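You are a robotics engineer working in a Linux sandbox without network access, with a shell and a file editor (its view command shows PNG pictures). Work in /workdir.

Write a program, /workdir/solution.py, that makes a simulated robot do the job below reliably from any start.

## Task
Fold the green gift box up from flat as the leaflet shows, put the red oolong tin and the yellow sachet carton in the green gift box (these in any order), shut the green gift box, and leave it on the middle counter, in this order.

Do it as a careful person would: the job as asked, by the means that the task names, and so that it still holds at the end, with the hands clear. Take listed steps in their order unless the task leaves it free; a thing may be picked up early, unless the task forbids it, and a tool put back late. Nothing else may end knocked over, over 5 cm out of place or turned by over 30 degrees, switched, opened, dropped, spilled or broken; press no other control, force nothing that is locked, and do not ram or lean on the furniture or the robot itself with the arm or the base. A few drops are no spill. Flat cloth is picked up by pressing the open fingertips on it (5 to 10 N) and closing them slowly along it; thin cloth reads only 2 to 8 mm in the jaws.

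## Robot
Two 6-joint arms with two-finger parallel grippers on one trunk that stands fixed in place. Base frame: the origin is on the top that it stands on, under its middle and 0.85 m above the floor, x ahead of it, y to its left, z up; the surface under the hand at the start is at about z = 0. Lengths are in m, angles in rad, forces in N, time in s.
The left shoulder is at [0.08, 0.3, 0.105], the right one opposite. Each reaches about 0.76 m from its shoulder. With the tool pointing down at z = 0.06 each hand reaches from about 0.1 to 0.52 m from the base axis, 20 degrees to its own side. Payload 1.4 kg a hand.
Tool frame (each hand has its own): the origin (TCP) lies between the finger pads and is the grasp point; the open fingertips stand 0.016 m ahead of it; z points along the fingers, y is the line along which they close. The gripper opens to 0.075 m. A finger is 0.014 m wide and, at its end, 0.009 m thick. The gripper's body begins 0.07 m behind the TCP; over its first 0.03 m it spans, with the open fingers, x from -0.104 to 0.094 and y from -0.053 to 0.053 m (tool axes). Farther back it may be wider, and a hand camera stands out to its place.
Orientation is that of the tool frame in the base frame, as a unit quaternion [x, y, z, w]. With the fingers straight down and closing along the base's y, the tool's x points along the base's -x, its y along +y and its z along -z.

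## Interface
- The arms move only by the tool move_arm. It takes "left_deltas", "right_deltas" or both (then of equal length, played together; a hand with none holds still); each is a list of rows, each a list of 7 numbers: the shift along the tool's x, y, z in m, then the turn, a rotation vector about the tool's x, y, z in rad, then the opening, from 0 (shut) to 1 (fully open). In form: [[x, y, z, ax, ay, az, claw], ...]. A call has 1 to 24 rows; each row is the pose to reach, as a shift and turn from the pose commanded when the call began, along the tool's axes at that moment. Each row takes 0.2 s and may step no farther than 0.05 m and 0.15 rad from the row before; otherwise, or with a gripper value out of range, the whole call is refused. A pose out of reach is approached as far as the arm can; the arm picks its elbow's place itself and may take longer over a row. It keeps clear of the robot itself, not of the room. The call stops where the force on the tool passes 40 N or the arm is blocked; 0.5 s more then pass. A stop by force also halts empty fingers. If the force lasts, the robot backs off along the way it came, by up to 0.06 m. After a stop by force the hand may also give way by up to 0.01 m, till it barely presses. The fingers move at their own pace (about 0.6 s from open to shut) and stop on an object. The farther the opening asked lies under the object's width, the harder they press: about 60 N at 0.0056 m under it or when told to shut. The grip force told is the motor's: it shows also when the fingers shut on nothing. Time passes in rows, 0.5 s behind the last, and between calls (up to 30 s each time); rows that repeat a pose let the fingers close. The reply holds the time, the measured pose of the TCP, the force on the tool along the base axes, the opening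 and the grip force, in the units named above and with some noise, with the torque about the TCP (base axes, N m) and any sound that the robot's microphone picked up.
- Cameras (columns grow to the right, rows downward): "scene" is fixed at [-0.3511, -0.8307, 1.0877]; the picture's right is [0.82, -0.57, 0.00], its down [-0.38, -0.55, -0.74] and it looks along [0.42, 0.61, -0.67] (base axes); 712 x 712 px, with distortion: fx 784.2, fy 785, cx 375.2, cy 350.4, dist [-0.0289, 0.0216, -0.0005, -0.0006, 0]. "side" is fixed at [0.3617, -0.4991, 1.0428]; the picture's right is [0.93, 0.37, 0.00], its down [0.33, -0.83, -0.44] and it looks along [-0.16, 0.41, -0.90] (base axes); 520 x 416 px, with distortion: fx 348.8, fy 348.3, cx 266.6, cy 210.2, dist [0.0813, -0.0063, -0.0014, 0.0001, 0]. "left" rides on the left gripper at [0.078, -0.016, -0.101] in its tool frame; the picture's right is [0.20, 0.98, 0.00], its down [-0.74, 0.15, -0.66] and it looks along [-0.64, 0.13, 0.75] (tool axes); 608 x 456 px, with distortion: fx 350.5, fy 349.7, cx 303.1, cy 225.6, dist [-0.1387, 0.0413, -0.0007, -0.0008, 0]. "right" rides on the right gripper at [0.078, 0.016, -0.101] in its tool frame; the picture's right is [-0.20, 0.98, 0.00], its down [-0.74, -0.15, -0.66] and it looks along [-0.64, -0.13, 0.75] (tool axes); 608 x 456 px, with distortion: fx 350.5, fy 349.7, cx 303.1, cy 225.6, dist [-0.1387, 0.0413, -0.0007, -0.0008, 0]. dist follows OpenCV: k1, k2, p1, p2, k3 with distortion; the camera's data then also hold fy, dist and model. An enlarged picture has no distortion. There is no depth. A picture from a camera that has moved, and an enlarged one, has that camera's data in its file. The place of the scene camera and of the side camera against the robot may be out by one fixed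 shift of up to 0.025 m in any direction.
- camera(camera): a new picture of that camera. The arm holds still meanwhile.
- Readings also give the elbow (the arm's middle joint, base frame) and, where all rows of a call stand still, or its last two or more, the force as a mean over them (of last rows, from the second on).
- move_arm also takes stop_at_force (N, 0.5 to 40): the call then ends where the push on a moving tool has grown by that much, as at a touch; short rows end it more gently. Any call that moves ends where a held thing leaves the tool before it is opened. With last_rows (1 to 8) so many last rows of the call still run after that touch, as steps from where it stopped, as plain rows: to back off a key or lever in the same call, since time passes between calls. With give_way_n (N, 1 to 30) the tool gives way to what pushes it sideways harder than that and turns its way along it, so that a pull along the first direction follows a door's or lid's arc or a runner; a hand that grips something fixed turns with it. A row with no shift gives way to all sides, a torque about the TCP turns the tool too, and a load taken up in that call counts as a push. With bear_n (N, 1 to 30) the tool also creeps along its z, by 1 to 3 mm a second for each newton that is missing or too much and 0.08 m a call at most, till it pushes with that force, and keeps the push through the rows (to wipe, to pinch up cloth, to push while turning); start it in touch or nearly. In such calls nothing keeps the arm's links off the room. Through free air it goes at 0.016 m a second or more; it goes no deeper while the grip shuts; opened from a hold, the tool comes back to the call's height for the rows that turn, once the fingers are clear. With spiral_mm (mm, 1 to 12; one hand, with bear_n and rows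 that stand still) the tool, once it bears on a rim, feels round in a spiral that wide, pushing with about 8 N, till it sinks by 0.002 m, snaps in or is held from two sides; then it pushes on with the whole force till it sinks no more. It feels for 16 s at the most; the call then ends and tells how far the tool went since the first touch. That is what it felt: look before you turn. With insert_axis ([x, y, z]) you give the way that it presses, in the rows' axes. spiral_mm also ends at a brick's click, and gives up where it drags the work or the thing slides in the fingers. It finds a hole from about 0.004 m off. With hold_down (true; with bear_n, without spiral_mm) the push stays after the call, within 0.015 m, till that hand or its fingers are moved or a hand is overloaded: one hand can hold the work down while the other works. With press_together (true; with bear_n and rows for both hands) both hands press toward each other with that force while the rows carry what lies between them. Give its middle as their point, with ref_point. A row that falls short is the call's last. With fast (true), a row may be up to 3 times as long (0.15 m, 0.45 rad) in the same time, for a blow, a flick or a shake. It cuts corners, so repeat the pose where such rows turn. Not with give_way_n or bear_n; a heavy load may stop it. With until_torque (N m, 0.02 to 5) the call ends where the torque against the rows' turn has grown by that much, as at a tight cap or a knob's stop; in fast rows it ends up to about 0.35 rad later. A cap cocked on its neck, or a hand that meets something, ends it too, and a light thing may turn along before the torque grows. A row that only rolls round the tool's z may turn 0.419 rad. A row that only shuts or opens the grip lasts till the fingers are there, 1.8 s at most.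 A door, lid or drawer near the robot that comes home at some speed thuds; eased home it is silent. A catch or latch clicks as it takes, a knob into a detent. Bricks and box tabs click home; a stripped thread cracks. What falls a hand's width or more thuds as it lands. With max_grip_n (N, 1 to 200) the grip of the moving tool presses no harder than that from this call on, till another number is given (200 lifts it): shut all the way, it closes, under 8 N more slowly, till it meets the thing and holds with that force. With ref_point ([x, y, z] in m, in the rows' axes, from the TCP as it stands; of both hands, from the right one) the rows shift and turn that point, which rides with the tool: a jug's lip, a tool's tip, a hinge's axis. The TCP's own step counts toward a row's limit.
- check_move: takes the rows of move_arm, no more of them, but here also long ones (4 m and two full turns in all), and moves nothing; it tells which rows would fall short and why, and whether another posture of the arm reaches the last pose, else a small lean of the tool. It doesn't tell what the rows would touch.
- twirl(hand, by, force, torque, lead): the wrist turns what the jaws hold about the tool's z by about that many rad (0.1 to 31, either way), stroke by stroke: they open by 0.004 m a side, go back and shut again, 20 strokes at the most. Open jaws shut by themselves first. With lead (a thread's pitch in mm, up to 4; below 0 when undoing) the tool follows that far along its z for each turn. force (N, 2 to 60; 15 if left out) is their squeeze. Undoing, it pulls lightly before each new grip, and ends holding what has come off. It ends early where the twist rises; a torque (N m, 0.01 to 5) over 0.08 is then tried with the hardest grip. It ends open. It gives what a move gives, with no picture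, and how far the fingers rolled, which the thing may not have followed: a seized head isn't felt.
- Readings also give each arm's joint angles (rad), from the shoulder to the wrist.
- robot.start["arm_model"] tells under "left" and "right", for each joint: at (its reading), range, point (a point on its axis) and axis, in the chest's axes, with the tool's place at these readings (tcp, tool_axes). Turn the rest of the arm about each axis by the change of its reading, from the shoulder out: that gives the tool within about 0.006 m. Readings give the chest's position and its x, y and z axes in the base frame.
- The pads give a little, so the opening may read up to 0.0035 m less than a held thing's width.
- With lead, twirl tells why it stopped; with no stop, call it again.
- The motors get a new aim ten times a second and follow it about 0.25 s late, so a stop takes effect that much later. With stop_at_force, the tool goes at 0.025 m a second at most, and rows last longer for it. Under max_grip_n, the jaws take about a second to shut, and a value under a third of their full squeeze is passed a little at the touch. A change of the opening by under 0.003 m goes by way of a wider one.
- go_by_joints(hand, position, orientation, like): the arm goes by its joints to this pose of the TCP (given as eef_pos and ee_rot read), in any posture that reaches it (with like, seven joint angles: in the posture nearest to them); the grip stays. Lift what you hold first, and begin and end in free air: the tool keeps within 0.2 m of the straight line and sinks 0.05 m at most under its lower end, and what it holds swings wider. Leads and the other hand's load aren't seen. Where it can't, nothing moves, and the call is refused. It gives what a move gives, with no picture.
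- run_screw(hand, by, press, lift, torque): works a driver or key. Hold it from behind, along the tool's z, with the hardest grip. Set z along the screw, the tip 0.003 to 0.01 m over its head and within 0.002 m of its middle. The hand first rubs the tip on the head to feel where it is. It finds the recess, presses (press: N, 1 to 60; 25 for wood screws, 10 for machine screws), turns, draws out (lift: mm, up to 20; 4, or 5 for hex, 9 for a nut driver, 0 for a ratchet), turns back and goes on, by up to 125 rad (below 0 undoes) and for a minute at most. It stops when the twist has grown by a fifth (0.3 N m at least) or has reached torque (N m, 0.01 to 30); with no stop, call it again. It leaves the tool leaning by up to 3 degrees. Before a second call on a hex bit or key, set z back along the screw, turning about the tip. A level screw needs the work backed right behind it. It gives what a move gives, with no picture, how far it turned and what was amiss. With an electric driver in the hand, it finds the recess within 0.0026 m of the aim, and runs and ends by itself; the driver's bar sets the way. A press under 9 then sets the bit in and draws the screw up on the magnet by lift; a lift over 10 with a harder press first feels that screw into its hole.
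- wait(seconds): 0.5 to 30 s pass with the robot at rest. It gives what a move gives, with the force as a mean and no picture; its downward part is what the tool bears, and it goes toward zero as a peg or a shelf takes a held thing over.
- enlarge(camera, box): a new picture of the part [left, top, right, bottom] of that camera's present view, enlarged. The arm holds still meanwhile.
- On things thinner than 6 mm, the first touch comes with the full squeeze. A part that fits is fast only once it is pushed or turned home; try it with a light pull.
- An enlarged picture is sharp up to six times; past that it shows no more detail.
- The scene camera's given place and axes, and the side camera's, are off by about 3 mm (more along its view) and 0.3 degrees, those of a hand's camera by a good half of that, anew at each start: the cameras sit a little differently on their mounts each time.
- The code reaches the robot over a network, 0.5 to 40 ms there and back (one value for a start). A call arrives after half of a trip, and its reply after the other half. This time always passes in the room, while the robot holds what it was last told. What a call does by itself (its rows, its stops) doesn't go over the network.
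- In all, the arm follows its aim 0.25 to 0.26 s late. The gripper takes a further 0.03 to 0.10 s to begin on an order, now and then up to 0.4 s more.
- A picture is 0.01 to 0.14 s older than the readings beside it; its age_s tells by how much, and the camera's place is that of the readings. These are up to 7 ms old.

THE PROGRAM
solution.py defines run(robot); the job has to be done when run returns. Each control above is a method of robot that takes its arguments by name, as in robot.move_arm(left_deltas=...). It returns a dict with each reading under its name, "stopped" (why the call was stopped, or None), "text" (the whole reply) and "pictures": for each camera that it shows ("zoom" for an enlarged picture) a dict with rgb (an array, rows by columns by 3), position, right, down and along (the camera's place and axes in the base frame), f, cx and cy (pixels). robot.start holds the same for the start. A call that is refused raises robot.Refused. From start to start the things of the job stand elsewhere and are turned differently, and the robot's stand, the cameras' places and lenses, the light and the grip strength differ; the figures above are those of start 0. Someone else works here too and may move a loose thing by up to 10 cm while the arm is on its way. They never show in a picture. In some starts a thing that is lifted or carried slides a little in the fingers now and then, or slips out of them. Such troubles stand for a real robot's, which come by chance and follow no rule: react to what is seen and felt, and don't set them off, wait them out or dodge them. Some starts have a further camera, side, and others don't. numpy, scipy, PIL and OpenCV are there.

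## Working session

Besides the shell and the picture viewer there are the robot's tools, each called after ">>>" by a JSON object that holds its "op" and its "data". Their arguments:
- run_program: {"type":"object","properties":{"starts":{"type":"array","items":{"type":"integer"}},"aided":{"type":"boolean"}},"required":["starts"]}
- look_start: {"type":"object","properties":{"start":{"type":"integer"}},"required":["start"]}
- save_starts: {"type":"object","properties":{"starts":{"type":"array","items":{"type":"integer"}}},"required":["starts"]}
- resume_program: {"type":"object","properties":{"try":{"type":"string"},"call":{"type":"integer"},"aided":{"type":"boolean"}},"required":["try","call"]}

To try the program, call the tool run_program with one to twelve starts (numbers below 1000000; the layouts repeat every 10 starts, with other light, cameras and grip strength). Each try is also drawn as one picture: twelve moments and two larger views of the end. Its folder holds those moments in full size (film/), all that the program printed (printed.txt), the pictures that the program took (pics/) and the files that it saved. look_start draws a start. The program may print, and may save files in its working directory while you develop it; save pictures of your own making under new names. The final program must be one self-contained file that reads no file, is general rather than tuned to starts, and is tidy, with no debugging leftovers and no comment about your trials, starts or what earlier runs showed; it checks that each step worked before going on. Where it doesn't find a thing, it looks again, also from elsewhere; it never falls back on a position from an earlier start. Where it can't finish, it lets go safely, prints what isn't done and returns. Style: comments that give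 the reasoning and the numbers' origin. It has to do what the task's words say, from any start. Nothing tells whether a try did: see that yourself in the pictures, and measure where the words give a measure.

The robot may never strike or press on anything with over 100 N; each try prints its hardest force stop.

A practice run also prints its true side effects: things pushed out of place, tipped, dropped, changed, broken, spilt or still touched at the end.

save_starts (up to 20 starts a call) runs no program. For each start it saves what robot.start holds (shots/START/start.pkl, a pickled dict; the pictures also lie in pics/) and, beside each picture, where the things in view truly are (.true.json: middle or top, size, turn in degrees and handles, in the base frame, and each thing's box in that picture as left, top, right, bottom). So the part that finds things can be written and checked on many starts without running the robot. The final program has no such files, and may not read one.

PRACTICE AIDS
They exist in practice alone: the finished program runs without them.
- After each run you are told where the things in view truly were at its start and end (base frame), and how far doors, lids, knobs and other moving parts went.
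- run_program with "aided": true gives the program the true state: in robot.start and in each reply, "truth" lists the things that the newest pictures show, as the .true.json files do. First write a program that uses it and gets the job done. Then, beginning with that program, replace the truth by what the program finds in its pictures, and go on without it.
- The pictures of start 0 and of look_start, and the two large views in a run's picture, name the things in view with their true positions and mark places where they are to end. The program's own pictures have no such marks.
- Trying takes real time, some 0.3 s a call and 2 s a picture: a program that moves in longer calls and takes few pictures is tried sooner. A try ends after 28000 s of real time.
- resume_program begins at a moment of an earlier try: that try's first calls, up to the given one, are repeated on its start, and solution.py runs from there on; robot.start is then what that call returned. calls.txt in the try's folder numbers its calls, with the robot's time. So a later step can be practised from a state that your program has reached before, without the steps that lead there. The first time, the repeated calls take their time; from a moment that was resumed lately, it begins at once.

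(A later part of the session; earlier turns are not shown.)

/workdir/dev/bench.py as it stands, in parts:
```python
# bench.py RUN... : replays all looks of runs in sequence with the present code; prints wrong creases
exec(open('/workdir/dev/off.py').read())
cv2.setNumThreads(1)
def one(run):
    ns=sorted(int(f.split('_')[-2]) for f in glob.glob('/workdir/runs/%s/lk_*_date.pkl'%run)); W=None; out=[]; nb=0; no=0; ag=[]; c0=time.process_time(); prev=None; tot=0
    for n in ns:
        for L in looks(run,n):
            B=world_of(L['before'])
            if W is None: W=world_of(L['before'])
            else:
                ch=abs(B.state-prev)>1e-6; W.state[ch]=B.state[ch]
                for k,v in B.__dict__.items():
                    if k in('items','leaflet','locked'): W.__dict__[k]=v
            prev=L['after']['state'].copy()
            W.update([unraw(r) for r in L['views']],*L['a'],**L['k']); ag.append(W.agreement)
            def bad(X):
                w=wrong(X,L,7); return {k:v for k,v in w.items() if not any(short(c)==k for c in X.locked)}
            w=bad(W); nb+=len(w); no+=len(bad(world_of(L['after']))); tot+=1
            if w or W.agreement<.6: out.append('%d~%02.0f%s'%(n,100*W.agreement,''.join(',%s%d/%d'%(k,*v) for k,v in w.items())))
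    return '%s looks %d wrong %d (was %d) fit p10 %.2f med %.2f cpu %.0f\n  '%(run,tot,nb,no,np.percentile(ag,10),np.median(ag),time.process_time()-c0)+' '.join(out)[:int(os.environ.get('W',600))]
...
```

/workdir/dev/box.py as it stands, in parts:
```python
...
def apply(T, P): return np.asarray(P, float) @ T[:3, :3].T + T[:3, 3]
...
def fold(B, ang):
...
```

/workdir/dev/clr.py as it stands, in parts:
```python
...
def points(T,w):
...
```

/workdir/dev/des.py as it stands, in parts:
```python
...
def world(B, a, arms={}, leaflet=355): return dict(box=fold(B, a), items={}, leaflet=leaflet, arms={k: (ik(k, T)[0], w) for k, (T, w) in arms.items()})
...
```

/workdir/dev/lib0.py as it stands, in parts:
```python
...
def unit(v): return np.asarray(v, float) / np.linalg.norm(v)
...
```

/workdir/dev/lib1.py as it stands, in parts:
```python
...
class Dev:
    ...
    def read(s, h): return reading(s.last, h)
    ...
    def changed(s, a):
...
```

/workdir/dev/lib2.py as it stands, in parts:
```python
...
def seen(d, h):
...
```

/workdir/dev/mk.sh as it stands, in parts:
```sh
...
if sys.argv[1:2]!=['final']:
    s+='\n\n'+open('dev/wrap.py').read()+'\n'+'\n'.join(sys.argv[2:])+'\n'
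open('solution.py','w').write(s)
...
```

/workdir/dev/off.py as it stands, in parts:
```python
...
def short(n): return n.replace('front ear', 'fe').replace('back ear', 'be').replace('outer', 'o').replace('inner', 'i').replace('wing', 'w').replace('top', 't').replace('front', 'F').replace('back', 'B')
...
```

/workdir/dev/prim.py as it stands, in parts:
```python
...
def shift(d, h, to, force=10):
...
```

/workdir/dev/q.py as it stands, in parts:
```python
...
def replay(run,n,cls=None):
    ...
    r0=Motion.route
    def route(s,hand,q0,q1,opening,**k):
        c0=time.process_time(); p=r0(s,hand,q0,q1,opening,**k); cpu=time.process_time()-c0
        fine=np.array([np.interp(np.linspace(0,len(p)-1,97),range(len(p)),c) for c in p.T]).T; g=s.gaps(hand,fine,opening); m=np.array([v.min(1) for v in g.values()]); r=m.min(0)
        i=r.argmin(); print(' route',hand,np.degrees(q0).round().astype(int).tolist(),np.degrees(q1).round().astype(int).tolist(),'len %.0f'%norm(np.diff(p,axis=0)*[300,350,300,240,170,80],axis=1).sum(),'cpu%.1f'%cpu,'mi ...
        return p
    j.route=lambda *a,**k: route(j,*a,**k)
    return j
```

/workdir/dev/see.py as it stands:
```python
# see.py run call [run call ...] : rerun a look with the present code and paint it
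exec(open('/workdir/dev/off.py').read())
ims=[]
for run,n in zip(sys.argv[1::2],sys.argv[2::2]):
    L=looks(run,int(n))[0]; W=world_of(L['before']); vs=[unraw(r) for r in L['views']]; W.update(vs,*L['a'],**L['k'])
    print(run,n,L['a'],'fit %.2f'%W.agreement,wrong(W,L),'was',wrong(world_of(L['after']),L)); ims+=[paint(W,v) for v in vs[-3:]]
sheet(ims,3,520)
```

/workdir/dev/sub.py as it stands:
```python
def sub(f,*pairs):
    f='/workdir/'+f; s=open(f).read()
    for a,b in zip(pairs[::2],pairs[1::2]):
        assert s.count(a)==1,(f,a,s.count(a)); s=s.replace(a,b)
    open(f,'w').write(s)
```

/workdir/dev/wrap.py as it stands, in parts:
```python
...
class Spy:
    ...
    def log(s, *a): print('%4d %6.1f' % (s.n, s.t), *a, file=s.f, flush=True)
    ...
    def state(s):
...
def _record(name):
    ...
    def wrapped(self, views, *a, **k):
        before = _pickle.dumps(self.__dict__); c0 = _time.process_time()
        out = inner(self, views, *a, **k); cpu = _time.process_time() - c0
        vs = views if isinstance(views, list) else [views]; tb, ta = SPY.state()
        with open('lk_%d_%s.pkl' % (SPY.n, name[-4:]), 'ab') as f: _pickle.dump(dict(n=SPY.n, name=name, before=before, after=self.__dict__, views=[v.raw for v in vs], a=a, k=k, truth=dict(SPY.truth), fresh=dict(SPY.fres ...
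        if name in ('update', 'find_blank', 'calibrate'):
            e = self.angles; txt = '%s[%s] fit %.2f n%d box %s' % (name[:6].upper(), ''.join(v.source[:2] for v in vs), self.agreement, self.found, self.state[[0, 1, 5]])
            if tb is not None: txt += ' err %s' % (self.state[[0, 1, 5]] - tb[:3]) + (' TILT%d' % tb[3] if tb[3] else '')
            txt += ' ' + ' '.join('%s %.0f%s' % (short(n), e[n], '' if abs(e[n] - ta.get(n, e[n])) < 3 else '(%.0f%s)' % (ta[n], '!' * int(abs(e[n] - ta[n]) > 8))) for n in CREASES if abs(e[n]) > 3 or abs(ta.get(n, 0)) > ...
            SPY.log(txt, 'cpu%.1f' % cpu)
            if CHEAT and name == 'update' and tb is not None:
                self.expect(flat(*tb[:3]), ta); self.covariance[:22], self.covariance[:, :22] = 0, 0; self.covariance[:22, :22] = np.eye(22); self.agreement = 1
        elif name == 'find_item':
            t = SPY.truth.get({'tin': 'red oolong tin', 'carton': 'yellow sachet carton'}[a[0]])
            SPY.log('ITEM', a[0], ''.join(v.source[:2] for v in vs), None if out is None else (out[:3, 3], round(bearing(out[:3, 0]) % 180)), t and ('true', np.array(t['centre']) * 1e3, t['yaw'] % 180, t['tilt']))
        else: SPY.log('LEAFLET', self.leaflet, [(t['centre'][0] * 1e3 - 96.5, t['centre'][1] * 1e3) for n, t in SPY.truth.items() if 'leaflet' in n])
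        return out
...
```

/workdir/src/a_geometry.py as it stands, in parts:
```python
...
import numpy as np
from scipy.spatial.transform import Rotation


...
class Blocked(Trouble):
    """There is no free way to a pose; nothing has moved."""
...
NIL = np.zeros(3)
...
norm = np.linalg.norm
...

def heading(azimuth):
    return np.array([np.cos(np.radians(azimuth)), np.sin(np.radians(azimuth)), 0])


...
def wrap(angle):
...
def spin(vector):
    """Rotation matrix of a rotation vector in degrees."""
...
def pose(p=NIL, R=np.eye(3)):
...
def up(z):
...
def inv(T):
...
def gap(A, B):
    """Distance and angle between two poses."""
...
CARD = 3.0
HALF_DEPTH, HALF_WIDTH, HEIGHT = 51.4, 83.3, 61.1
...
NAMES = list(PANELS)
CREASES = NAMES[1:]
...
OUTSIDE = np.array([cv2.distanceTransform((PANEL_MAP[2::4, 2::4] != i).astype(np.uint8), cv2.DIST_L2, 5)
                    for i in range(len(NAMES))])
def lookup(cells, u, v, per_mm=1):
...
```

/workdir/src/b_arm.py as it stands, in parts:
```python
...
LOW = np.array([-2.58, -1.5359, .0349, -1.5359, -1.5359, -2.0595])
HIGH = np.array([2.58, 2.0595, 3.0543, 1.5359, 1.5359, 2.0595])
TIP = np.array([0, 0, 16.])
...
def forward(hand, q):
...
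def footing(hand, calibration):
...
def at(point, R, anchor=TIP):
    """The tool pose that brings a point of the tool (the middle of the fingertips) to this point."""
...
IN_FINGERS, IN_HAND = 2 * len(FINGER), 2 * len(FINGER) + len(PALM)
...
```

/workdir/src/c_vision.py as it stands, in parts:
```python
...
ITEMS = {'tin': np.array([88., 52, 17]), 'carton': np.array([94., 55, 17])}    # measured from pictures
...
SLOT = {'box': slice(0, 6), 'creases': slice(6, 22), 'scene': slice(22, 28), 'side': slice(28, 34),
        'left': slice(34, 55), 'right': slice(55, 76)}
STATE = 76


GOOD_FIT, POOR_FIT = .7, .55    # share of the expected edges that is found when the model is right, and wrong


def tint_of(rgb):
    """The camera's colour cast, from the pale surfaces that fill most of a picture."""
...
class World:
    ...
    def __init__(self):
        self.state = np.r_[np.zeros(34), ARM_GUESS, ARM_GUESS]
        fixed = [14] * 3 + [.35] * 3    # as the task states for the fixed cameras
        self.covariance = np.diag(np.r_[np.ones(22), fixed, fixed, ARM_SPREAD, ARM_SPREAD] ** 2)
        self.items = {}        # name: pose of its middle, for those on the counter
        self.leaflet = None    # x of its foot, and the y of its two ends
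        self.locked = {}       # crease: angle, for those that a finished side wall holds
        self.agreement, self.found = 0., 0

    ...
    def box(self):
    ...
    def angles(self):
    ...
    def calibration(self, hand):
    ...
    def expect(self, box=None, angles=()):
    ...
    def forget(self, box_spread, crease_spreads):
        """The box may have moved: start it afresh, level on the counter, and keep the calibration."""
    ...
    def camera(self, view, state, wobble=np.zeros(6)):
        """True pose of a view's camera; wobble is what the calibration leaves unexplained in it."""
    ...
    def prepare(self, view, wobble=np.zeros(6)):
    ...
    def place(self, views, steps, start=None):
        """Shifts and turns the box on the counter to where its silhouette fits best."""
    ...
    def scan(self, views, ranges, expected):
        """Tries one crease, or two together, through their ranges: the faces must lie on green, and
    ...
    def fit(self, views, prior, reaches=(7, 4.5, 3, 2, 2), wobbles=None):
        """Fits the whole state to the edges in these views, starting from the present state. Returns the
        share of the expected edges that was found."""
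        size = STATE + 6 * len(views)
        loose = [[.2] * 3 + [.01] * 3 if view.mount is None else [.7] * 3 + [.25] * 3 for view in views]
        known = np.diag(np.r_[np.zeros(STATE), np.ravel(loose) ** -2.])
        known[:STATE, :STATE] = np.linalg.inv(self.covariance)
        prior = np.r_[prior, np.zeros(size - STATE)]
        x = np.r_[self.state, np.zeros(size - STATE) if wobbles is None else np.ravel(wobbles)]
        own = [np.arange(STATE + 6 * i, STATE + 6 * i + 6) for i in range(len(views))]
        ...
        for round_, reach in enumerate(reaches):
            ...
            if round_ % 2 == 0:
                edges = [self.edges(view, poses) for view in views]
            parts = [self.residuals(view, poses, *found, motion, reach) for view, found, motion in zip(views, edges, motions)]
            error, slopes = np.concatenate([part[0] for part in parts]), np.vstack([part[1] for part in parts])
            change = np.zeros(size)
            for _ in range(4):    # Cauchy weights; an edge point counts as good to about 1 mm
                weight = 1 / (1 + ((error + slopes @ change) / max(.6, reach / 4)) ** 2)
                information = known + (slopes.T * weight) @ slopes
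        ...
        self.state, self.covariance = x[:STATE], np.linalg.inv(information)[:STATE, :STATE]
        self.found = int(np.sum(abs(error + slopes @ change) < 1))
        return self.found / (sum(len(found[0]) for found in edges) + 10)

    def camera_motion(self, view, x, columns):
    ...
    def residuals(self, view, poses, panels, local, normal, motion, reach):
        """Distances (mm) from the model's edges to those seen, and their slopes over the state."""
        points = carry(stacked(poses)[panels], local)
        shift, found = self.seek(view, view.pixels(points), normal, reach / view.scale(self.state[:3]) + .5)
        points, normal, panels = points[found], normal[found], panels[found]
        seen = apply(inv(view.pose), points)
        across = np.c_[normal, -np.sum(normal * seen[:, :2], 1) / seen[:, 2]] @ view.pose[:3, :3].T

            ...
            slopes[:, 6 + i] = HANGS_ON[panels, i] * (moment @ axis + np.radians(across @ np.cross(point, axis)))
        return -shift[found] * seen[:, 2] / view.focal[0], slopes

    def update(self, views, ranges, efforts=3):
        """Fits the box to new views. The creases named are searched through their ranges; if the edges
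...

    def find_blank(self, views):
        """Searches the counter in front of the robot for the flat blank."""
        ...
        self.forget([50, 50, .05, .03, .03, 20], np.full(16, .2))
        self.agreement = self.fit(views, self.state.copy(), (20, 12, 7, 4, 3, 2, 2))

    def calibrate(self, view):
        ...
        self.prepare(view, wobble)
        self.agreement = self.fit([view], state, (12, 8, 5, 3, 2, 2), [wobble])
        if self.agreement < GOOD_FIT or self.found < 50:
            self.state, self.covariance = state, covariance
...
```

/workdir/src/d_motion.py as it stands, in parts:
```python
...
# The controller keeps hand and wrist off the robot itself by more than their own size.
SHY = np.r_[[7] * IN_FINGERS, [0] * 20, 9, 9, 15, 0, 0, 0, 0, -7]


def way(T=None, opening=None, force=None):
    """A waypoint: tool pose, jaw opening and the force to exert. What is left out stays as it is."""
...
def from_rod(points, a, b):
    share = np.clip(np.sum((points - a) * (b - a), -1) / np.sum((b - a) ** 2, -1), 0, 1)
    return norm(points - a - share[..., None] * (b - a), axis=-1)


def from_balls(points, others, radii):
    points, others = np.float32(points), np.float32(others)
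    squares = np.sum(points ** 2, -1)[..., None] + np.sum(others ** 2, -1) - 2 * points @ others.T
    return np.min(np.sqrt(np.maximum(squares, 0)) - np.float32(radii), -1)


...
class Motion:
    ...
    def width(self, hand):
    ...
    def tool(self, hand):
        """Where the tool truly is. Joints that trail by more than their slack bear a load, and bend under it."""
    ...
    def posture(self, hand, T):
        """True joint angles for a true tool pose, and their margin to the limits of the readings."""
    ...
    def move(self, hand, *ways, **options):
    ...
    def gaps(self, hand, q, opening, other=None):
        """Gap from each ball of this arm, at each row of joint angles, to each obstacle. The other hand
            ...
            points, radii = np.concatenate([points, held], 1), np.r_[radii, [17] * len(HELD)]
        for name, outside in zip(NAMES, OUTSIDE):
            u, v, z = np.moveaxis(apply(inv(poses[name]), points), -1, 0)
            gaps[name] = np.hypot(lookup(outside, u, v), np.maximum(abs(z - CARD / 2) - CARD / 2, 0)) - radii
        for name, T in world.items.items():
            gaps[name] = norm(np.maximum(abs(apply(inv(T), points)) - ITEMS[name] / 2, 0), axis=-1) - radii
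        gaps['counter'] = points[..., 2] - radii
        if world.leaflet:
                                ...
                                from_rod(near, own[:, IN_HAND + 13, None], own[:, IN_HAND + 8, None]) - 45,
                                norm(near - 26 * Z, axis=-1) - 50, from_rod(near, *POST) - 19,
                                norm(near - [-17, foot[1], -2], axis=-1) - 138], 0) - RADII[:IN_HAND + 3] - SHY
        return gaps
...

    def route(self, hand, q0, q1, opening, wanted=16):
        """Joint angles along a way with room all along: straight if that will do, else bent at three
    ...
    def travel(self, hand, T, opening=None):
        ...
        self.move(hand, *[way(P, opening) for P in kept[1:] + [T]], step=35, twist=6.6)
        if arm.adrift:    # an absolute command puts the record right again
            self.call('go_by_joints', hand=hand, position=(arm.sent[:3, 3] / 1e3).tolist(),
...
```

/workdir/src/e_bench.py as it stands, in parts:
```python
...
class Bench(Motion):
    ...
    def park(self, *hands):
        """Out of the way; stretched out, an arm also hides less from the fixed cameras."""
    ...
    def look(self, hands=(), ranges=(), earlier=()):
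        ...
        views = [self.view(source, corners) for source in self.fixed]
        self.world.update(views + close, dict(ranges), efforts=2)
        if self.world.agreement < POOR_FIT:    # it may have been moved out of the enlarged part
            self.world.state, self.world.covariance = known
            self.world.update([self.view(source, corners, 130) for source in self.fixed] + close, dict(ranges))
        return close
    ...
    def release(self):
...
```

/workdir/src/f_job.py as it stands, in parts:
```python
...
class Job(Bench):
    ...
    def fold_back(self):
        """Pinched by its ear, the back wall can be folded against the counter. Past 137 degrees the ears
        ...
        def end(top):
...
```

View /tmp/m.png

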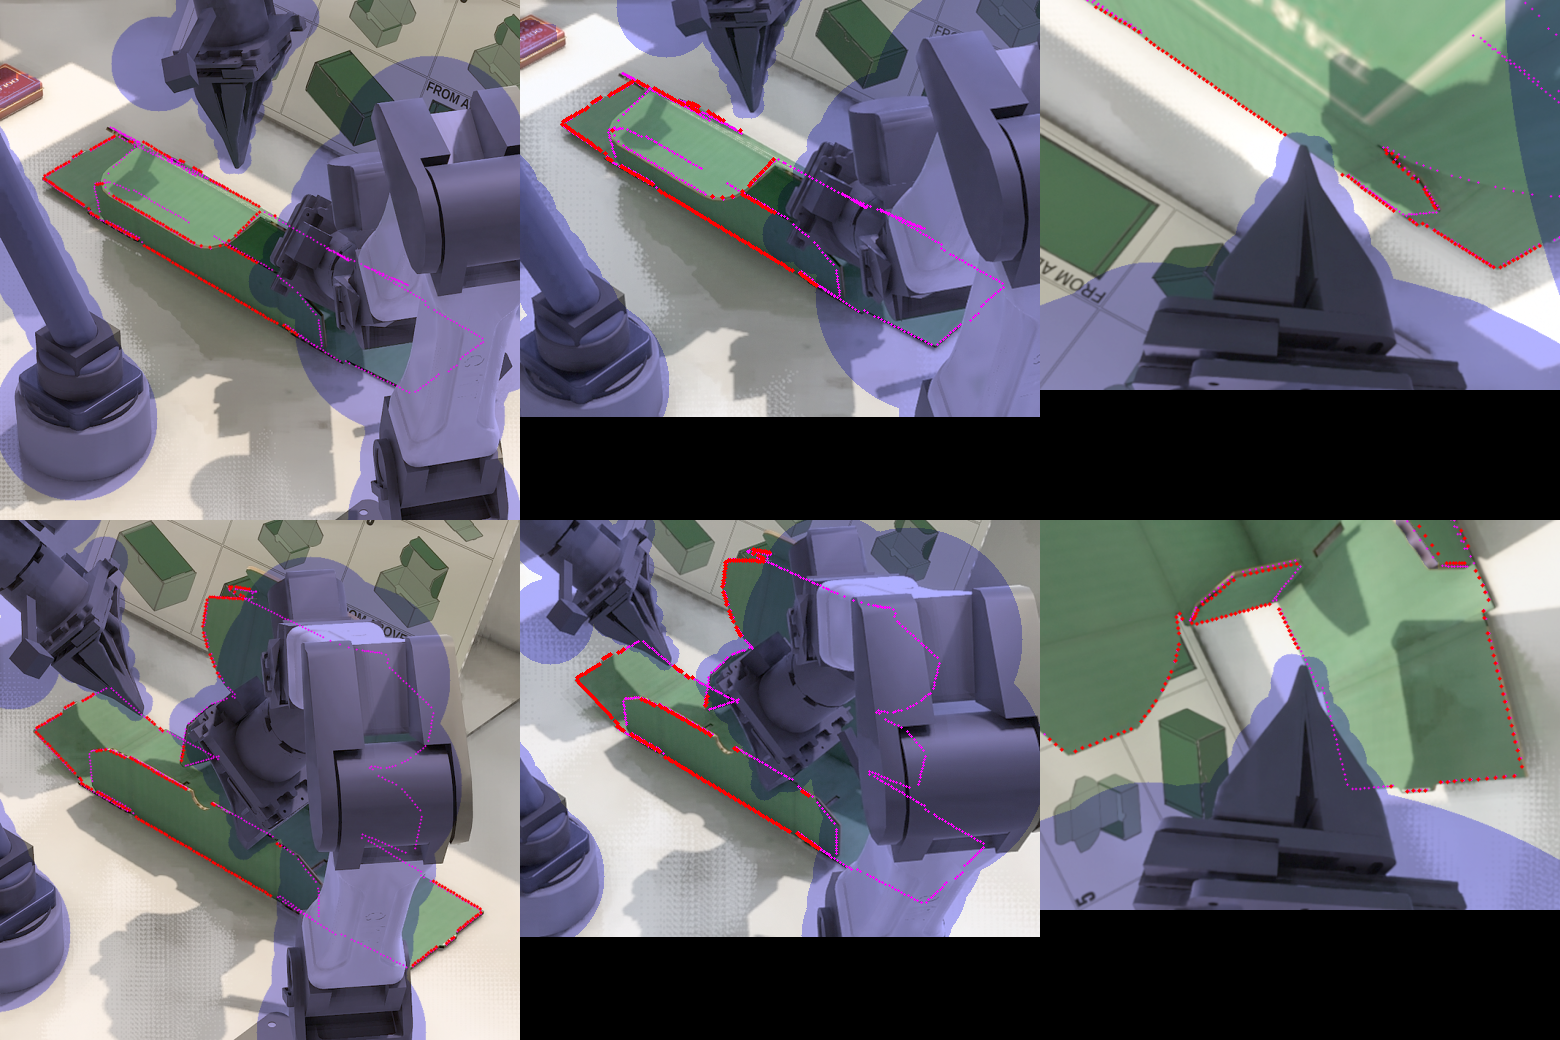

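```bash
cd /workdir; python3 - <<'E'
import sys; sys.path.insert(0,'/workdir/dev')
from sub import sub
s=open('src/c_vision.py').read()
a=s.index("    def update(self, views, ranges, efforts=3):"); b=s.index("    def find_blank(self, views):")
s=s[:a]+'''    def update(self, views, ranges, anew=False):
        """Fits the box to new views. The creases named are searched through their ranges; if the edges then
        agree badly, so is the box's place (anew: widely), and then any crease whose panel is not where expected."""
        self.expect(angles=self.locked)
        for view in views:
            self.prepare(view)
        expected, start, covariance = self.angles, self.state.copy(), self.covariance

        def attempt(ranges, steps=(), place=start[[0, 1, 5]]):
            loose = [name for name in CREASES if name in ranges and name not in self.locked]
            self.state, self.covariance = start.copy(), covariance.copy()
            for view in views:
                view.pose = self.camera(view, self.state)
            self.place(views, steps, place)
            for name in loose:
                chain = {'back': 'lid', 'lid': 'tuck', 'outerL': 'topL', 'outerR': 'topR'}.get(name)
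                if chain in loose:
                    self.scan(views, {name: ranges[name], chain: ranges[chain]}, expected)
                self.scan(views, {name: ranges[name]}, expected)
            self.forget([10, 10, .4, .5, .5, 4], [1 if name in self.locked else 10 if name in loose else 3 for name in CREASES])
            fit = self.fit(views, self.state.copy())
            # A crease that nothing has touched keeps its angle, unless its own panel shows well that it has changed.
            self.expect(angles={name: expected[name] for name, shown, missed in zip(CREASES, fit.shown, fit.missed)
                                if name not in loose and shown < max(missed, 6)})
            return fit._replace(state=self.state)

        def better(one, other, by):
            return other if other.agreement > one.agreement + by else one

        best = attempt(ranges)
        if best.agreement < GOOD_FIT:
            best = better(best, attempt(ranges, [[45, 45, 15]] * anew + [[14, 14, 6], [5, 5, 2]]), .04)
        astray = {name: (max(expected[name] - 35, -25), expected[name] + 35) for name, shown, missed in zip(CREASES, best.shown, best.missed)
                  if name not in {**ranges, **self.locked} and missed > max(2 * shown, 10)}
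        if astray:
            best = better(best, attempt({**ranges, **astray}, place=best.state[[0, 1, 5]]), .015)
        self.agreement, self.state, self.covariance = best.agreement, best.state, best.covariance
        if self.agreement < GOOD_FIT:    # a poor fit must not spoil the calibration
            self.state[22:], self.covariance[22:, 22:] = start[22:], covariance[22:, 22:]
            self.covariance[:22, 22:], self.covariance[22:, :22] = 0, 0

'''+s[b:]
open('src/c_vision.py','w').write(s)
sub('src/c_vision.py',
'''GOOD_FIT, POOR_FIT = .7, .55    # share of the expected edges that is found when the model is right, and wrong
''','''GOOD_FIT, POOR_FIT = .7, .55    # share of the expected edges that is found when the model is right, and wrong
# shown and missed: for each crease, the squared travel (mm per degree) of its panel's edge points that were found and not.
Fit = collections.namedtuple('Fit', 'agreement found shown missed state covariance')
''',
'''STATE = 76


GOOD''','''STATE = 76

GOOD''',
"self.agreement, self.found = 0., 0","self.agreement = 0.",
'''        """Fits the whole state to the edges in these views, starting from the present state. Returns the
        share of the expected edges that was found."""''','''        """Fits the whole state to the edges in these views, starting from the present state."""''',
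"""            error, slopes = np.concatenate([part[0] for part in parts]), np.vstack([part[1] for part in parts])
""","""            error, slopes, found = map(np.concatenate, zip(*parts))
""",
"weight = 1 / (1 + ((error + slopes @ change)","weight = found / (1 + ((error + slopes @ change)",
"""        self.found = int(np.sum(abs(error + slopes @ change) < 1))
        return self.found / (sum(len(found[0]) for found in edges) + 10)
""","""        found &= abs(error + slopes @ change) < 1
        travel = slopes[:, SLOT['creases']] ** 2 * (np.concatenate([part[0] for part in edges])[:, None] == np.arange(1, len(NAMES)))
        self.agreement = found.sum() / (len(found) + 10)
        return Fit(self.agreement, found.sum(), found @ travel, ~found @ travel, self.state, self.covariance)
""",
'''"""Distances (mm) from the model's edges to those seen, and their slopes over the state."""''','''"""Distances (mm) from the model's edges to those seen, their slopes over the state, and which were seen."""''',
"        points, normal, panels = points[found], normal[found], panels[found]\n","",
"return -shift[found] * seen[:, 2] / view.focal[0], slopes","return -shift * seen[:, 2] / view.focal[0], slopes, found",
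"        self.agreement = self.fit(views, self.state.copy(), (20, 12, 7, 4, 3, 2, 2))","        self.fit(views, self.state.copy(), (20, 12, 7, 4, 3, 2, 2))",
"""        self.agreement = self.fit([view], state, (12, 8, 5, 3, 2, 2), [wobble])
        if self.agreement < GOOD_FIT or self.found < 50:""","""        fit = self.fit([view], state, (12, 8, 5, 3, 2, 2), [wobble])
        if fit.agreement < GOOD_FIT or fit.found < 50:""",
"parts = [self.residuals(view, poses, *found, motion, reach) for view, found, motion in zip(views, edges, motions)]","parts = [self.residuals(view, poses, *edge, motion, reach) for view, edge, motion in zip(views, edges, motions)]")
sub('src/e_bench.py',"dict(ranges), efforts=2)","dict(ranges))","for source in self.fixed] + close, dict(ranges))","for source in self.fixed] + close, dict(ranges), anew=True)")
sub('dev/wrap.py',"fit %.2f n%d box %s' % (name[:6].upper(), ''.join(v.source[:2] for v in vs), self.agreement, self.found,","fit %.2f n%d box %s' % (name[:6].upper(), ''.join(v.source[:2] for v in vs), self.agreement, 0,")
sub('dev/bench.py',"*L['a'],**L['k'])","*L['a'],anew=L['k'].get('anew',not L['k'] and run<'085'))")
sub('dev/see.py',"*L['a'],**L['k'])","*L['a'],anew=L['k'].get('anew',False))")
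E
OMP_NUM_THREADS=1 W=500 python3 dev/bench.py 084
```

```text
084_start0 looks 92 wrong 13 (was 19) fit p10 0.82 med 0.87 cpu 41
  335~90,B82/74 340~94,B82/74 366~90,tuck41/50,feL80/89,iL187/179 370~89,tuck41/50,feL80/89 374~90,tuck41/50,feL80/89 476~92,beR80/70 481~89,beR80/70 496~85,beR80/89,iR187/179
084_start1 looks 39 wrong 78 (was 94) fit p10 0.33 med 0.79 cpu 45
  253~55,iL9/0 255~58 268~40,F71/83,B71/40,lid-36/1,tuck38/54,feL4/-7,beL9/0,wL-14/0,iL11/0,beR54/0,oR39/0 270~65,tuck80/54,wL46/0,iL90/0 278~51,beL-9/0,wL46/0,iL90/0 280~52,beL50/0,wL-7/0 297~34,F98/83,B8/35,iL30/0,oR38/0,iR-39/-2 299~34,F98/83,B9/35,iL29/0,feR1/-7,oR32/0,iR-20/-2 307~51,F98/82,B9/35,iL29/0,feR1/-7,iR-20/-2 309~54,F97/82,B9/35,iL31/0,feR1/-7,iR-39/-2 318~23,F67/82,B9/33,iR-39/-4 320~30,F111/82,B8/34,oR34/0,iR-47/-3 332~20,F89/82,B-11/38,lid13/1,tuck70/51,feL7/-5,oL57/0,iL-45/0,fe
084_start3 looks 31 wrong 52 (was 54) fit p10 0.43 med 0.83 cpu 39
  225~43,tuck74/51,iL15/0 227~43,tuck73/51,iL14/0 242~30,B8/37,tuck64/51,iL55/0,iR11/1 244~26,F90/82,B-11/37,lid40/1,tuck24/51,beL24/0,wL22/0,iL50/0,beR13/0,oR26/0,iR-26/1 261~35,B-17/37,lid45/1,tuck35/51,beL33/0,wL29/0,oL39/0,iL-30/0,beR12/0,wR8/-1,oR26/0,iR-27/1 263~47,F98/82,B12/37,iL29/0,iR23/1 275~49,F98/82,B12/37,iL27/0,iR23/1 277~50,F98/82,B12/37,iL27/0,iR22/1 295~49,F98/82,B12/37,feL4/-5,iL28/0,oR26/0,iR-31/1 297~48,F98/82,B13/37,feL6/-5,iL26/0,iR20/1
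084_start9 looks 83 wrong 31 (was 68) fit p10 0.80 med 0.90 cpu 36
  234~88,tuck62/51 339~89,B88/75 344~93,B88/75,tuck38/49 352~89,B88/75,tuck37/49 359~90,B88/75,tuck58/49 372~87,B88/74,tuck36/49,beL77/86,wL-10/-1 377~93,B88/74,tuck38/49,beL77/86,wL-10/-1 385~79,beL77/86 391~93,beL77/86 403~87,beL77/89 407~91,iL188/179 411~91,iL187/179 496~83,beR83/67 501~87,beR83/67 514~87,beR83/67,oR46/53 520~86,beR83/67 535~90,feR80/89 539~92,feR80/89 543~92,feR80/89 686~90,wL90/98,wR88/96
```

```bash
cd /workdir; python3 - <<'E'
import sys; sys.path.insert(0,'/workdir/dev')
from sub import sub
sub('src/c_vision.py',"travel = slopes[:, SLOT['creases']] ** 2 * (np.concatenate([part[0] for part in edges])[:, None] == np.arange(1, len(NAMES)))","travel = slopes[:, SLOT['creases']] ** 2",
"of its panel's edge points that were found and not.","of the edge points that were found, and not.",
"unless its own panel shows well that it has changed.","unless the edges show well that it has changed.")
E
OMP_NUM_THREADS=1 W=500 python3 dev/bench.py 084_start0 084_start9
```

```text
084_start0 looks 92 wrong 15 (was 19) fit p10 0.82 med 0.88 cpu 35
  366~87,tuck41/50,feL80/89,iL187/179 370~90,tuck41/50,feL80/89 374~91,tuck41/50,feL80/89 476~92,beR80/70 481~89,beR80/70 496~86,beR80/89,iR187/179 592~81,tuck33/41 641~73,tuck51/41 645~90,tuck51/43 650~90,tuck51/43
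084_start9 looks 83 wrong 17 (was 68) fit p10 0.80 med 0.91 cpu 30
  234~88,tuck62/51 372~90,beL77/86 377~92,beL77/86 385~81,beL77/86 391~93,beL77/86 403~87,beL77/89 407~90,iL188/179 411~90,iL187/179 496~84,beR83/67 501~87,beR83/67 514~87,beR83/67,oR46/53 520~86,beR83/67 535~91,feR80/89 539~92,feR80/89 543~92,feR80/89 686~92,wL90/98
```

```bash
cd /workdir; python3 - <<'E'
import sys; sys.path.insert(0,'/workdir/dev')
from sub import sub
s=open('src/d_motion.py').read()
a=s.index("    def route(self, hand, q0, q1, opening, wanted=16):"); b=s.index("        if arm.adrift:")
s=s[:a]+'''    def toll(self, hand, q, opening):
        """What a mm of way costs at each row of joint angles, and the least room there. The cost rises steeply
        under 22 mm: a light touch would shift the card."""
        room = np.array([part.min(1) + SURE.get(name, 0) for name, part in self.gaps(hand, q, opening).items()])
        lack = np.maximum(22 - room, 0)
        return 1 + np.sum((lack / 4) ** 2 + (lack / 9) ** 6, 0), room.min(0)

    def vias(self, hand, q0, q1, opening):
        """Postures at which a way may bend: back from either end, round the ends, and round the straight way."""
        chance, stand = np.random.default_rng(len(self.tints['scene'])), footing(hand, self.world.calibration(hand))
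        poses = []
        for T in (stand @ forward(hand, q0), stand @ forward(hand, q1)):
            poses += [T @ up(-d) for d in (20, 45, 80)] + [up(d) @ T for d in (25, 60)]
            poses += [pose(reach * (chance.normal(size=3) + .6 * Z - .6 * T[:3, 2])) @ T @ pose(R=spin(chance.normal(size=3) * reach / 4))
                      for reach in np.linspace(12, 60, 26)]
        nodes = [q for q, margin in (self.posture(hand, T) for T in poses) if margin > .03]
        tube = q0 + chance.random((110, 1)) * (q1 - q0) + chance.normal(size=(110, 6)) * np.linspace(20, 110, 110)[:, None] / LEVER
        nodes = np.array(nodes + list(np.clip(tube, LOW + .12, HIGH - .12)))
        tolls = self.toll(hand, np.r_[[q0, q1], nodes], opening)[0]
        return nodes[tolls[2:] < 1.2 * max(*tolls[:2], 10)]

    def route(self, hand, q0, q1, opening):
        """The cheapest way by straight legs in joint space, as postures 8 mm apart with their room.
        A leg is examined only once it would lie on that way (a lazy roadmap)."""
        nodes, legs = np.r_[[q0, q1], self.vias(hand, q0, q1, opening)], {}
        lengths = norm((nodes[:, None] - nodes) * LEVER, axis=2) + 1e-3
        # Legs not yet examined are guessed: free, but for some 12 mm at either end.
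        ends = 6 * (self.toll(hand, nodes, opening)[0] - 1)
        costs, known = 1.2 * lengths + (ends[:, None] + ends) * np.minimum(lengths / 24, 1) + 10, np.zeros(lengths.shape, bool)

        def cheapest(costs):
            before, chain = dijkstra(costs, indices=1, return_predecessors=True)[1], [0]
            while chain[-1] != 1:
                chain.append(before[chain[-1]])
            return list(zip(chain, chain[1:]))

        chain = [(0, 1)]
        while len(legs) < 260 and any(leg not in legs for leg in chain):
            for a, b in [leg for leg in chain if leg not in legs]:
                q = np.linspace(nodes[a], nodes[b], int(lengths[a, b] / 8) + 2)
                toll, room = self.toll(hand, q, opening)
                legs[a, b], legs[b, a] = (q[1:], room[1:]), (q[-2::-1], room[-2::-1])
                costs[a, b] = costs[b, a] = lengths[a, b] * np.mean(toll[1:] + toll[:-1]) / 2 + 10
                known[a, b] = known[b, a] = True
            chain = cheapest(costs)
        chain = [legs[leg] for leg in cheapest(costs * known)]
        if min(room.min() for _, room in chain) < min(self.toll(hand, [q0], opening)[1][0], 0) - 5:
            raise Blocked(f'there is no free way for the {hand} hand')
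        return chain

    def travel(self, hand, T, opening=None):
        """Takes a hand through free air to a pose. The soft wrist trails in fast rows, so where there is
        little room they shrink from 35 mm to 10."""
        arm = self.arms[hand]
        opening = arm.opening if opening is None else opening
        arm.meant, arm.force = self.tool(hand), NIL
        span = self.width(hand) if arm.load else max(opening, arm.opening)
        stand, kept = footing(hand, self.world.calibration(hand)), [arm.meant]
        for postures, rooms in self.route(hand, self.posture(hand, arm.meant)[0], self.posture(hand, T)[0], span):
            poses = [stand @ forward(hand, q) for q in postures]
            for this, following, room in zip(poses, poses[1:], rooms):
                if np.max(np.divide(gap(kept[-1], following), (34, 6.5))) > np.clip(room / 30, .3, 1):
                    kept.append(this)
            kept.append(poses[-1])
        self.move(hand, *[way(P, opening) for P in kept[1:-1] + [T]], step=35, twist=6.6)
'''+s[b:]
open('src/d_motion.py','w').write(s)
sub('src/d_motion.py',"SHY = np.r_[[7] * IN_FINGERS, [0] * 20, 9, 9, 15, 0, 0, 0, 0, -7]\n","""SHY = np.r_[[7] * IN_FINGERS, [0] * 20, 9, 9, 15, 0, 0, 0, 0, -7]
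SURE = {'robot': 8, 'other arm': 8, 'other hand': 4, 'counter': 8}    # these need that much less room than the card
LEVER = np.array([300, 350, 300, 240, 170, 80.])                      # about how far the hand goes per rad of each joint
""")
sub('src/a_geometry.py',"from scipy.spatial.transform import Rotation\n","from scipy.sparse.csgraph import dijkstra\nfrom scipy.spatial.transform import Rotation\n")
s=open('dev/q.py').read()
a=s.index("    def route(s,hand,q0,q1,opening,**k):")
s=s[:a]+'''    def route(s,hand,q0,q1,opening,**k):
        c0=time.process_time(); ch=r0(s,hand,q0,q1,opening,**k); cpu=time.process_time()-c0; p=np.vstack([[q0]]+[c[0] for c in ch])
        g=s.gaps(hand,p,opening); m=np.array([v.min(1)+SURE.get(k,0) for k,v in g.items()]); r=m.min(0); i=r.argmin()
        print(' route',hand[0],len(ch),'legs len %.0f/%.0f'%(norm(np.diff(p,axis=0)*LEVER,axis=1).sum(),norm((q1-q0)*LEVER)),'cpu%.1f'%cpu,'min %.0f %s at %d/%d'%(r[i],list(g)[m[:,i].argmin()],i,len(r)-1),[int(x.min()) for x in np.array_split(r,min(10,len(r)))])
        return ch
    j.route=lambda *a,**k: route(j,*a,**k)
    return j
'''
open('dev/q.py','w').write(s)
E
grep -h "======" runs/084_start1/log.txt | head -16 | awk '{printf "%s %s; ", $1,$4}'; echo; grep -h "======" runs/084_start3/log.txt | head -12 | awk '{printf "%s %s; ", $1,$4}'
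cat > /tmp/r1.py <<'E'
exec(open('/workdir/dev/q.py').read())
for run in sys.argv_runs if False else ['084_start1','084_start3']:
    n=[int(l.split()[0]) for l in open('/workdir/runs/%s/log.txt'%run) if '====== fold_back' in l][0]
    j=replay(run,n); print(run,n); j.fold_back()
E
OMP_NUM_THREADS=1 python3 /tmp/r1.py
```

```text
41 set_aside; 60 pull_back; 87 pull_back; 102 pull_back; 118 pull_back; 133 lift_tuck; 159 lift_tuck; 173 raise_lid; 204 lift_front; 229 lift_front; 245 fold_back; 273 fold_back; 303 raise_lid; 337 raise_lid; 
38 set_aside; 57 pull_back; 74 lift_tuck; 99 lift_tuck; 113 raise_lid; 143 lift_front; 168 lift_front; 184 lift_front; 201 lift_front; 219 fold_back; 247 raise_lid; 266 raise_lid; 084_start1 245
 route l 1 legs len 315/315 cpu0.1 min 53 front earL at 0/40 [52, 56, 63, 64, 62, 60, 58, 56, 55, 55]Traceback (most recent call last):
  File "/tmp/r1.py", line 4, in <module>
    j=replay(run,n); print(run,n); j.fold_back()
                                   ~~~~~~~~~~~^^
  File "/workdir/src/f_job.py", line 198, in fold_back
    self.pinch('right', fold({'back': start})['back'] @ grip, 'back ear', 45, 30)
    ~~~~~~~~~~^^^^^^^^^^^^^^^^^^^^^^^^^^^^^^^^^^^^^^^^^^^^^^^^^^^^^^^^^^^^^^^^^^^
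  File "/workdir/src/e_bench.py", line 226, in pinch
    self.approach(hand, T, -standoff * T[:3, 2], opening)
    ~~~~~~~~~~~~~^^^^^^^^^^^^^^^^^^^^^^^^^^^^^^^^^^^^^^^^
  File "/workdir/src/e_bench.py", line 141, in approach
    self.travel(hand, B @ pose(standoff) @ T, opening)
    ~~~~~~~~~~~^^^^^^^^^^^^^^^^^^^^^^^^^^^^^^^^^^^^^^^
  File "/workdir/src/d_motion.py", line 299, in travel
    for postures, rooms in self.route(hand, self.posture(hand, arm.meant)[0], self.posture(hand, T)[0], span):
                           ~~~~~~~~~~^^^^^^^^^^^^^^^^^^^^^^^^^^^^^^^^^^^^^^^^^^^^^^^^^^^^^^^^^^^^^^^^^^^^^^^^
  File "<string>", line 42, in <lambda>
  File "<string>", line 38, in route
  File "/workdir/src/d_motion.py", line 288, in route
    raise Blocked(f'there is no free way for the {hand} hand')
Blocked: there is no free way for the right hand
```

```bash
cd /workdir; cat > /tmp/r1.py <<'E'
exec(open('/workdir/dev/q.py').read())
for run in ['084_start1','084_start3','084_start9','084_start0']:
    n=[int(l.split()[0]) for l in open('/workdir/runs/%s/log.txt'%run) if '====== fold_back' in l][0]
    j=replay(run,n); print(run,n,j.world.state[[0,1,5]],j.world.leaflet,{short(k):round(v) for k,v in j.world.angles.items() if abs(v)>3})
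    z, x = unit([-.669, .743, 0]), unit([-.743, -.669, 0])
    grip = j.box()@fold({'back': j.world.angles['back']})['back']@at([HALF_DEPTH + 38, -98, CARD / 2], np.c_[x, np.cross(z, x), z])
    for d in (0,25,45,60,80):
        q,m=j.posture('right',grip@up(-d)); g=j.gaps('right',q,30)
        print(' ',d,'m%.0f'%np.degrees(m),*['%s/%s %.0f'%(k,name(v.argmin()),v.min()) for k,v in g.items() if v.min()<20])
E
OMP_NUM_THREADS=1 python3 /tmp/r1.py
```

```text
084_start1 245 [210.   40.2 -27.3] (412, np.float64(-116.0), np.float64(312.0)) {'F': 83, 'B': 37, 'tuck': 52, 'feL': -8, 'tL': -4, 'iL': 7, 'feR': -7}
  0 m22 back earR/finger 11 wingR/palm10 3 counter/finger 5
  25 m22 back earR/finger 13 wingR/finger 12 counter/finger 15
  45 m22 wingR/finger 17
  60 m23
  80 m24
084_start3 219 [217.1  48.7 -30. ] (412, np.float64(-104.0), np.float64(330.0)) {'F': 82, 'B': 39, 'tuck': 51, 'feL': -5, 'feR': -4}
  0 m26 back earR/finger 12 wingR/palm9 3 counter/finger 6
  25 m24 back earR/finger 14 wingR/finger 12 counter/finger 16
  45 m24 wingR/finger 18
  60 m24
  80 m25
084_start9 217 [217.7  46.1 -29.1] (420, np.float64(-110.0), np.float64(323.8199999999998)) {'F': 82, 'B': 37, 'tuck': 55, 'oR': -4}
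  0 m24 back earR/finger 12 wingR/palm10 3 counter/finger 5
  25 m23 back earR/finger 14 wingR/finger 11 counter/finger 15
  45 m22 wingR/finger 17
  60 m23
  80 m23
084_start0 180 [209.2  32.6 -26.8] (412, np.float64(-32.0), np.float64(402.0)) {'F': 82, 'B': 34, 'tuck': 49, 'oR': -4, 'tR': 4}
  0 m20 back earR/finger 11 wingR/palm10 2 counter/finger 2
  25 m21 back earR/finger 12 wingR/finger 11 counter/finger 12
  45 m22 wingR/finger 17 counter/finger 19
  60 m23
  80 m17
```

```bash
cd /workdir; cat > /tmp/r1.py <<'E'
exec(open('/workdir/dev/q.py').read())
run='084_start1'; j=replay(run,245)
z, x = unit([-.669, .743, 0]), unit([-.743, -.669, 0])
grip = j.box()@fold({'back': j.world.angles['back']})['back']@at([HALF_DEPTH + 38, -98, CARD / 2], np.c_[x, np.cross(z, x), z])
j.release(); j.park('left')
q0=j.posture('right',j.tool('right'))[0]; q1=j.posture('right',grip@up(-45))[0]
print(np.degrees(q0),np.degrees(q1),apply(j.tool('right'),TIP),apply(grip@up(-45),TIP),grip[:3,2])
v=j.vias('right',q0,q1,30); print(len(v),j.toll('right',[q0,q1],30))
for q in np.linspace(q0,q1,13):
    g=j.gaps('right',q,30); print(*['%s/%s %.0f'%(k,name(v.argmin()),v.min()) for k,v in g.items() if v.min()<14])
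E
OMP_NUM_THREADS=1 python3 /tmp/r1.py
```

```text
 route l 1 legs len 315/315 cpu0.2 min 53 front earL at 0/40 [52, 56, 63, 64, 62, 60, 58, 56, 55, 55]
[ 52.    9.9 117.6  39.8 -25.5   1.5] [  4.6   6.5 136.8  46.1 -65.9 -38.6] [200.4  -4.7  21.9] [ 243.4 -124.9   43. ] [-0.1  0.9 -0.4]
57 (array([20.1,  2.3]), array([ 9.2, 17.4]))
floor/finger 9 counter/finger 12
floor/finger 7 back/finger 10 counter/finger 10
floor/finger 5 back/finger 3 lid/finger 13 tuck/j5 4 back earR/finger 9 wingR/palm16 14 outerR/finger 13 counter/finger 8
floor/finger 9 back/finger -4 lid/palm8 3 tuck/j5 -11 back earR/finger -2 wingR/palm12 3 outerR/finger 9 counter/finger 7
back/finger -5 lid/palm0 -8 tuck/j5 -17 back earR/finger -5 wingR/palm8 -8 counter/finger 6
back/finger -3 lid/palm0 -15 tuck/j5 -10 back earR/finger -7 wingR/palm8 -15 counter/finger 7
back/finger 7 lid/finger -9 tuck/palm0 -4 back earR/finger -2 wingR/finger -10 counter/finger 7
lid/palm1 -10 tuck/palm1 -10 back earR/finger 4 wingR/palm5 -9 counter/finger 8
lid/palm1 -1 tuck/palm1 2 back earR/finger 7 wingR/palm9 -6 counter/finger 10
back earR/finger 9 wingR/palm9 5 counter/finger 13
back earR/finger 13 wingR/finger 9
wingR/finger 13
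```

```bash
cd /workdir; cat > /tmp/r2.py <<'E'
exec(open('/workdir/dev/q.py').read())
j=replay('084_start1',245); q0=j.posture('right',j.tool('right'))[0]
import cProfile,pstats
for n in (1,30,300,3000):
    q=q0+np.random.randn(n,6)*.2; c=time.process_time(); j.toll('right',q,30); print(n,time.process_time()-c)
cProfile.run("j.toll('right',q,30)",'/tmp/p'); pstats.Stats('/tmp/p').sort_stats('tottime').print_stats(7)
E
OMP_NUM_THREADS=1 python3 /tmp/r2.py | grep -v '^$' | cut -c1-140
```

```text
1 0.006809090999999934
30 0.013113502000000055
300 0.10199799500000006
3000 1.0399210689999998
Mon Dec 21 17:49:45 2026    /tmp/p
         2638 function calls in 0.859 seconds
   Ordered by: internal time
   List reduced from 125 to 7 due to restriction <7>
   ncalls  tottime  percall  cumtime  percall filename:lineno(function)
        2    0.293    0.146    0.361    0.181 /workdir/src/d_motion.py:25(from_balls)
       21    0.133    0.006    0.133    0.006 /workdir/src/a_geometry.py:90(apply)
       64    0.124    0.002    0.124    0.002 {method 'reduce' of 'numpy.ufunc' objects}
        1    0.119    0.119    0.844    0.844 /workdir/src/d_motion.py:201(gaps)
       17    0.070    0.004    0.089    0.005 /workdir/src/a_geometry.py:204(lookup)
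        3    0.046    0.015    0.075    0.025 /workdir/src/d_motion.py:20(from_rod)
        4    0.019    0.005    0.026    0.007 /workdir/src/b_arm.py:126(balls)
```

```bash
cd /workdir; python3 - <<'E'
import sys; sys.path.insert(0,'/workdir/dev')
from sub import sub
sub('src/d_motion.py','''def from_balls(points, others, radii):
    points, others = np.float32(points), np.float32(others)
    squares = np.sum(points ** 2, -1)[..., None] + np.sum(others ** 2, -1) - 2 * points @ others.T
    return np.min(np.sqrt(np.maximum(squares, 0)) - np.float32(radii), -1)
''','''def columns(points):
    """Rows of x, y, z and 1 in single precision: the quickest layout for many points."""
    return np.float32([*points.reshape(-1, 3).T, np.ones(points.size // 3)])


def from_balls(points, others, radii):
    flat_, least = columns(points), np.inf
    squares = np.sum(flat_[:3] ** 2, 0) + 1
    for row, radius in zip(np.float32(np.c_[-2 * others, np.sum(others ** 2, 1)]), np.float32(radii)):
        least = np.minimum(least, np.sqrt(squares + row @ flat_) - radius)
    return least.reshape(points.shape[:-1])
''','''        for name, outside in zip(NAMES, OUTSIDE):
            u, v, z = np.moveaxis(apply(inv(poses[name]), points), -1, 0)
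''','''        flat_, shape = columns(points), (3, *points.shape[:2])
        for name, outside in zip(NAMES, OUTSIDE):
            u, v, z = (np.float32(inv(poses[name])[:3]) @ flat_).reshape(shape)
''','''            gaps[name] = norm(np.maximum(abs(apply(inv(T), points)) - ITEMS[name] / 2, 0), axis=-1) - radii
''','''            local = (np.float32(inv(T)[:3]) @ flat_).reshape(shape)
            gaps[name] = norm(np.maximum(abs(local) - ITEMS[name][:, None, None] / 2, 0), axis=0) - radii
''',"gaps[name] = np.hypot(lookup(outside, u, v), np.maximum(abs(z - CARD / 2) - CARD / 2, 0)) - radii","gaps[name] = np.sqrt(lookup(outside, u, v) ** 2 + np.maximum(abs(z - CARD / 2) - CARD / 2, 0) ** 2) - radii",
'''    share = np.clip(np.sum((points - a) * (b - a), -1) / np.sum((b - a) ** 2, -1), 0, 1)
    return norm(points - a - share[..., None] * (b - a), axis=-1)
''','''    share = np.clip(dot(points - a, b - a) / dot(b - a, b - a), 0, 1)
    return length(points - a - share[..., None] * (b - a))
''',"norm(near - 26 * Z, axis=-1)","length(near - 26 * Z)","norm(near - [-17, foot[1], -2], axis=-1)","length(near - [-17, foot[1], -2])")
sub('src/a_geometry.py','''def heading(azimuth):''','''def dot(a, b):
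    return np.einsum('...i,...i->...', a, b)


def length(vectors):
    return np.sqrt(dot(vectors, vectors))


def heading(azimuth):''')
E
grep -n "length" src/*.py | grep -v "def length" | cut -c1-120; OMP_NUM_THREADS=1 python3 /tmp/r2.py | grep -v '^$' | cut -c1-140
```

```text
src/b_arm.py:2:# Link lengths and ranges are those of robot.start["arm_model"], with the right arm's sense of turning.
src/d_motion.py:22:    return length(points - a - share[..., None] * (b - a))
src/d_motion.py:237:                                length(near - 26 * Z) - 50, from_rod(near, *POST) - 19,
src/d_motion.py:238:                                length(near - [-17, foot[1], -2]) - 138], 0) - RADII[:IN_HAND + 3] -
src/d_motion.py:275:        lengths = norm((nodes[:, None] - nodes) * LEVER, axis=2) + 1e-3
src/d_motion.py:278:        costs, known = 1.2 * lengths + (ends[:, None] + ends) * np.minimum(lengths / 24, 1) + 10, np
src/d_motion.py:289:                q = np.linspace(nodes[a], nodes[b], int(lengths[a, b] / 8) + 2)
src/d_motion.py:292:                costs[a, b] = costs[b, a] = lengths[a, b] * np.mean(toll[1:] + toll[:-1]) / 2 + 10
src/e_bench.py:259:        """Ends any push, opens the jaws and draws the fingers back along their length, as far as the
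src/f_job.py:57:        pivot, length, goal = apply(B, [-63, 0, 0]), TUCK_END + 63, self.before_leaflet(42, 380)
src/f_job.py:60:            yaw = np.clip(np.degrees(np.arcsin(np.clip((100 - end[1]) / length, -1, 1))), -15, 15)
src/f_job.py:61:            if end[0] + length * np.cos(np.radians(yaw)) + 45 * abs(np.sin(np.radians(yaw))) < goal:
src/f_job.py:72:        panel, length = {'tuck': ('tuck', TUCK_END - LID_END), 'front': ('front', HEIGHT)}.get(
src/f_job.py:77:            return apply(fold({crease: bent})[panel], point + along * axis + length * out - CARD / 2 * Z
src/f_job.py:196:        z, x = unit([-.669, .743, 0]), unit([-.743, -.669, 0])    # in the ear's plane, 42 degrees off 
1 0.006641312000000066
30 0.011780557999999997
300 0.03519743399999997
3000 0.408738269
Mon Dec 21 17:50:14 2026    /tmp/p
         2298 function calls in 0.403 seconds
   Ordered by: internal time
   List reduced from 131 to 7 due to restriction <7>
   ncalls  tottime  percall  cumtime  percall filename:lineno(function)
        1    0.100    0.100    0.386    0.386 /workdir/src/d_motion.py:208(gaps)
        2    0.093    0.046    0.102    0.051 /workdir/src/d_motion.py:30(from_balls)
       17    0.048    0.003    0.067    0.004 /workdir/src/a_geometry.py:212(lookup)
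        3    0.040    0.013    0.052    0.017 /workdir/src/d_motion.py:20(from_rod)
       51    0.022    0.000    0.022    0.000 {method 'reduce' of 'numpy.ufunc' objects}
        4    0.019    0.005    0.027    0.007 /workdir/src/b_arm.py:126(balls)
       50    0.015    0.000    0.015    0.000 {method 'astype' of 'numpy.ndarray' objects}
```

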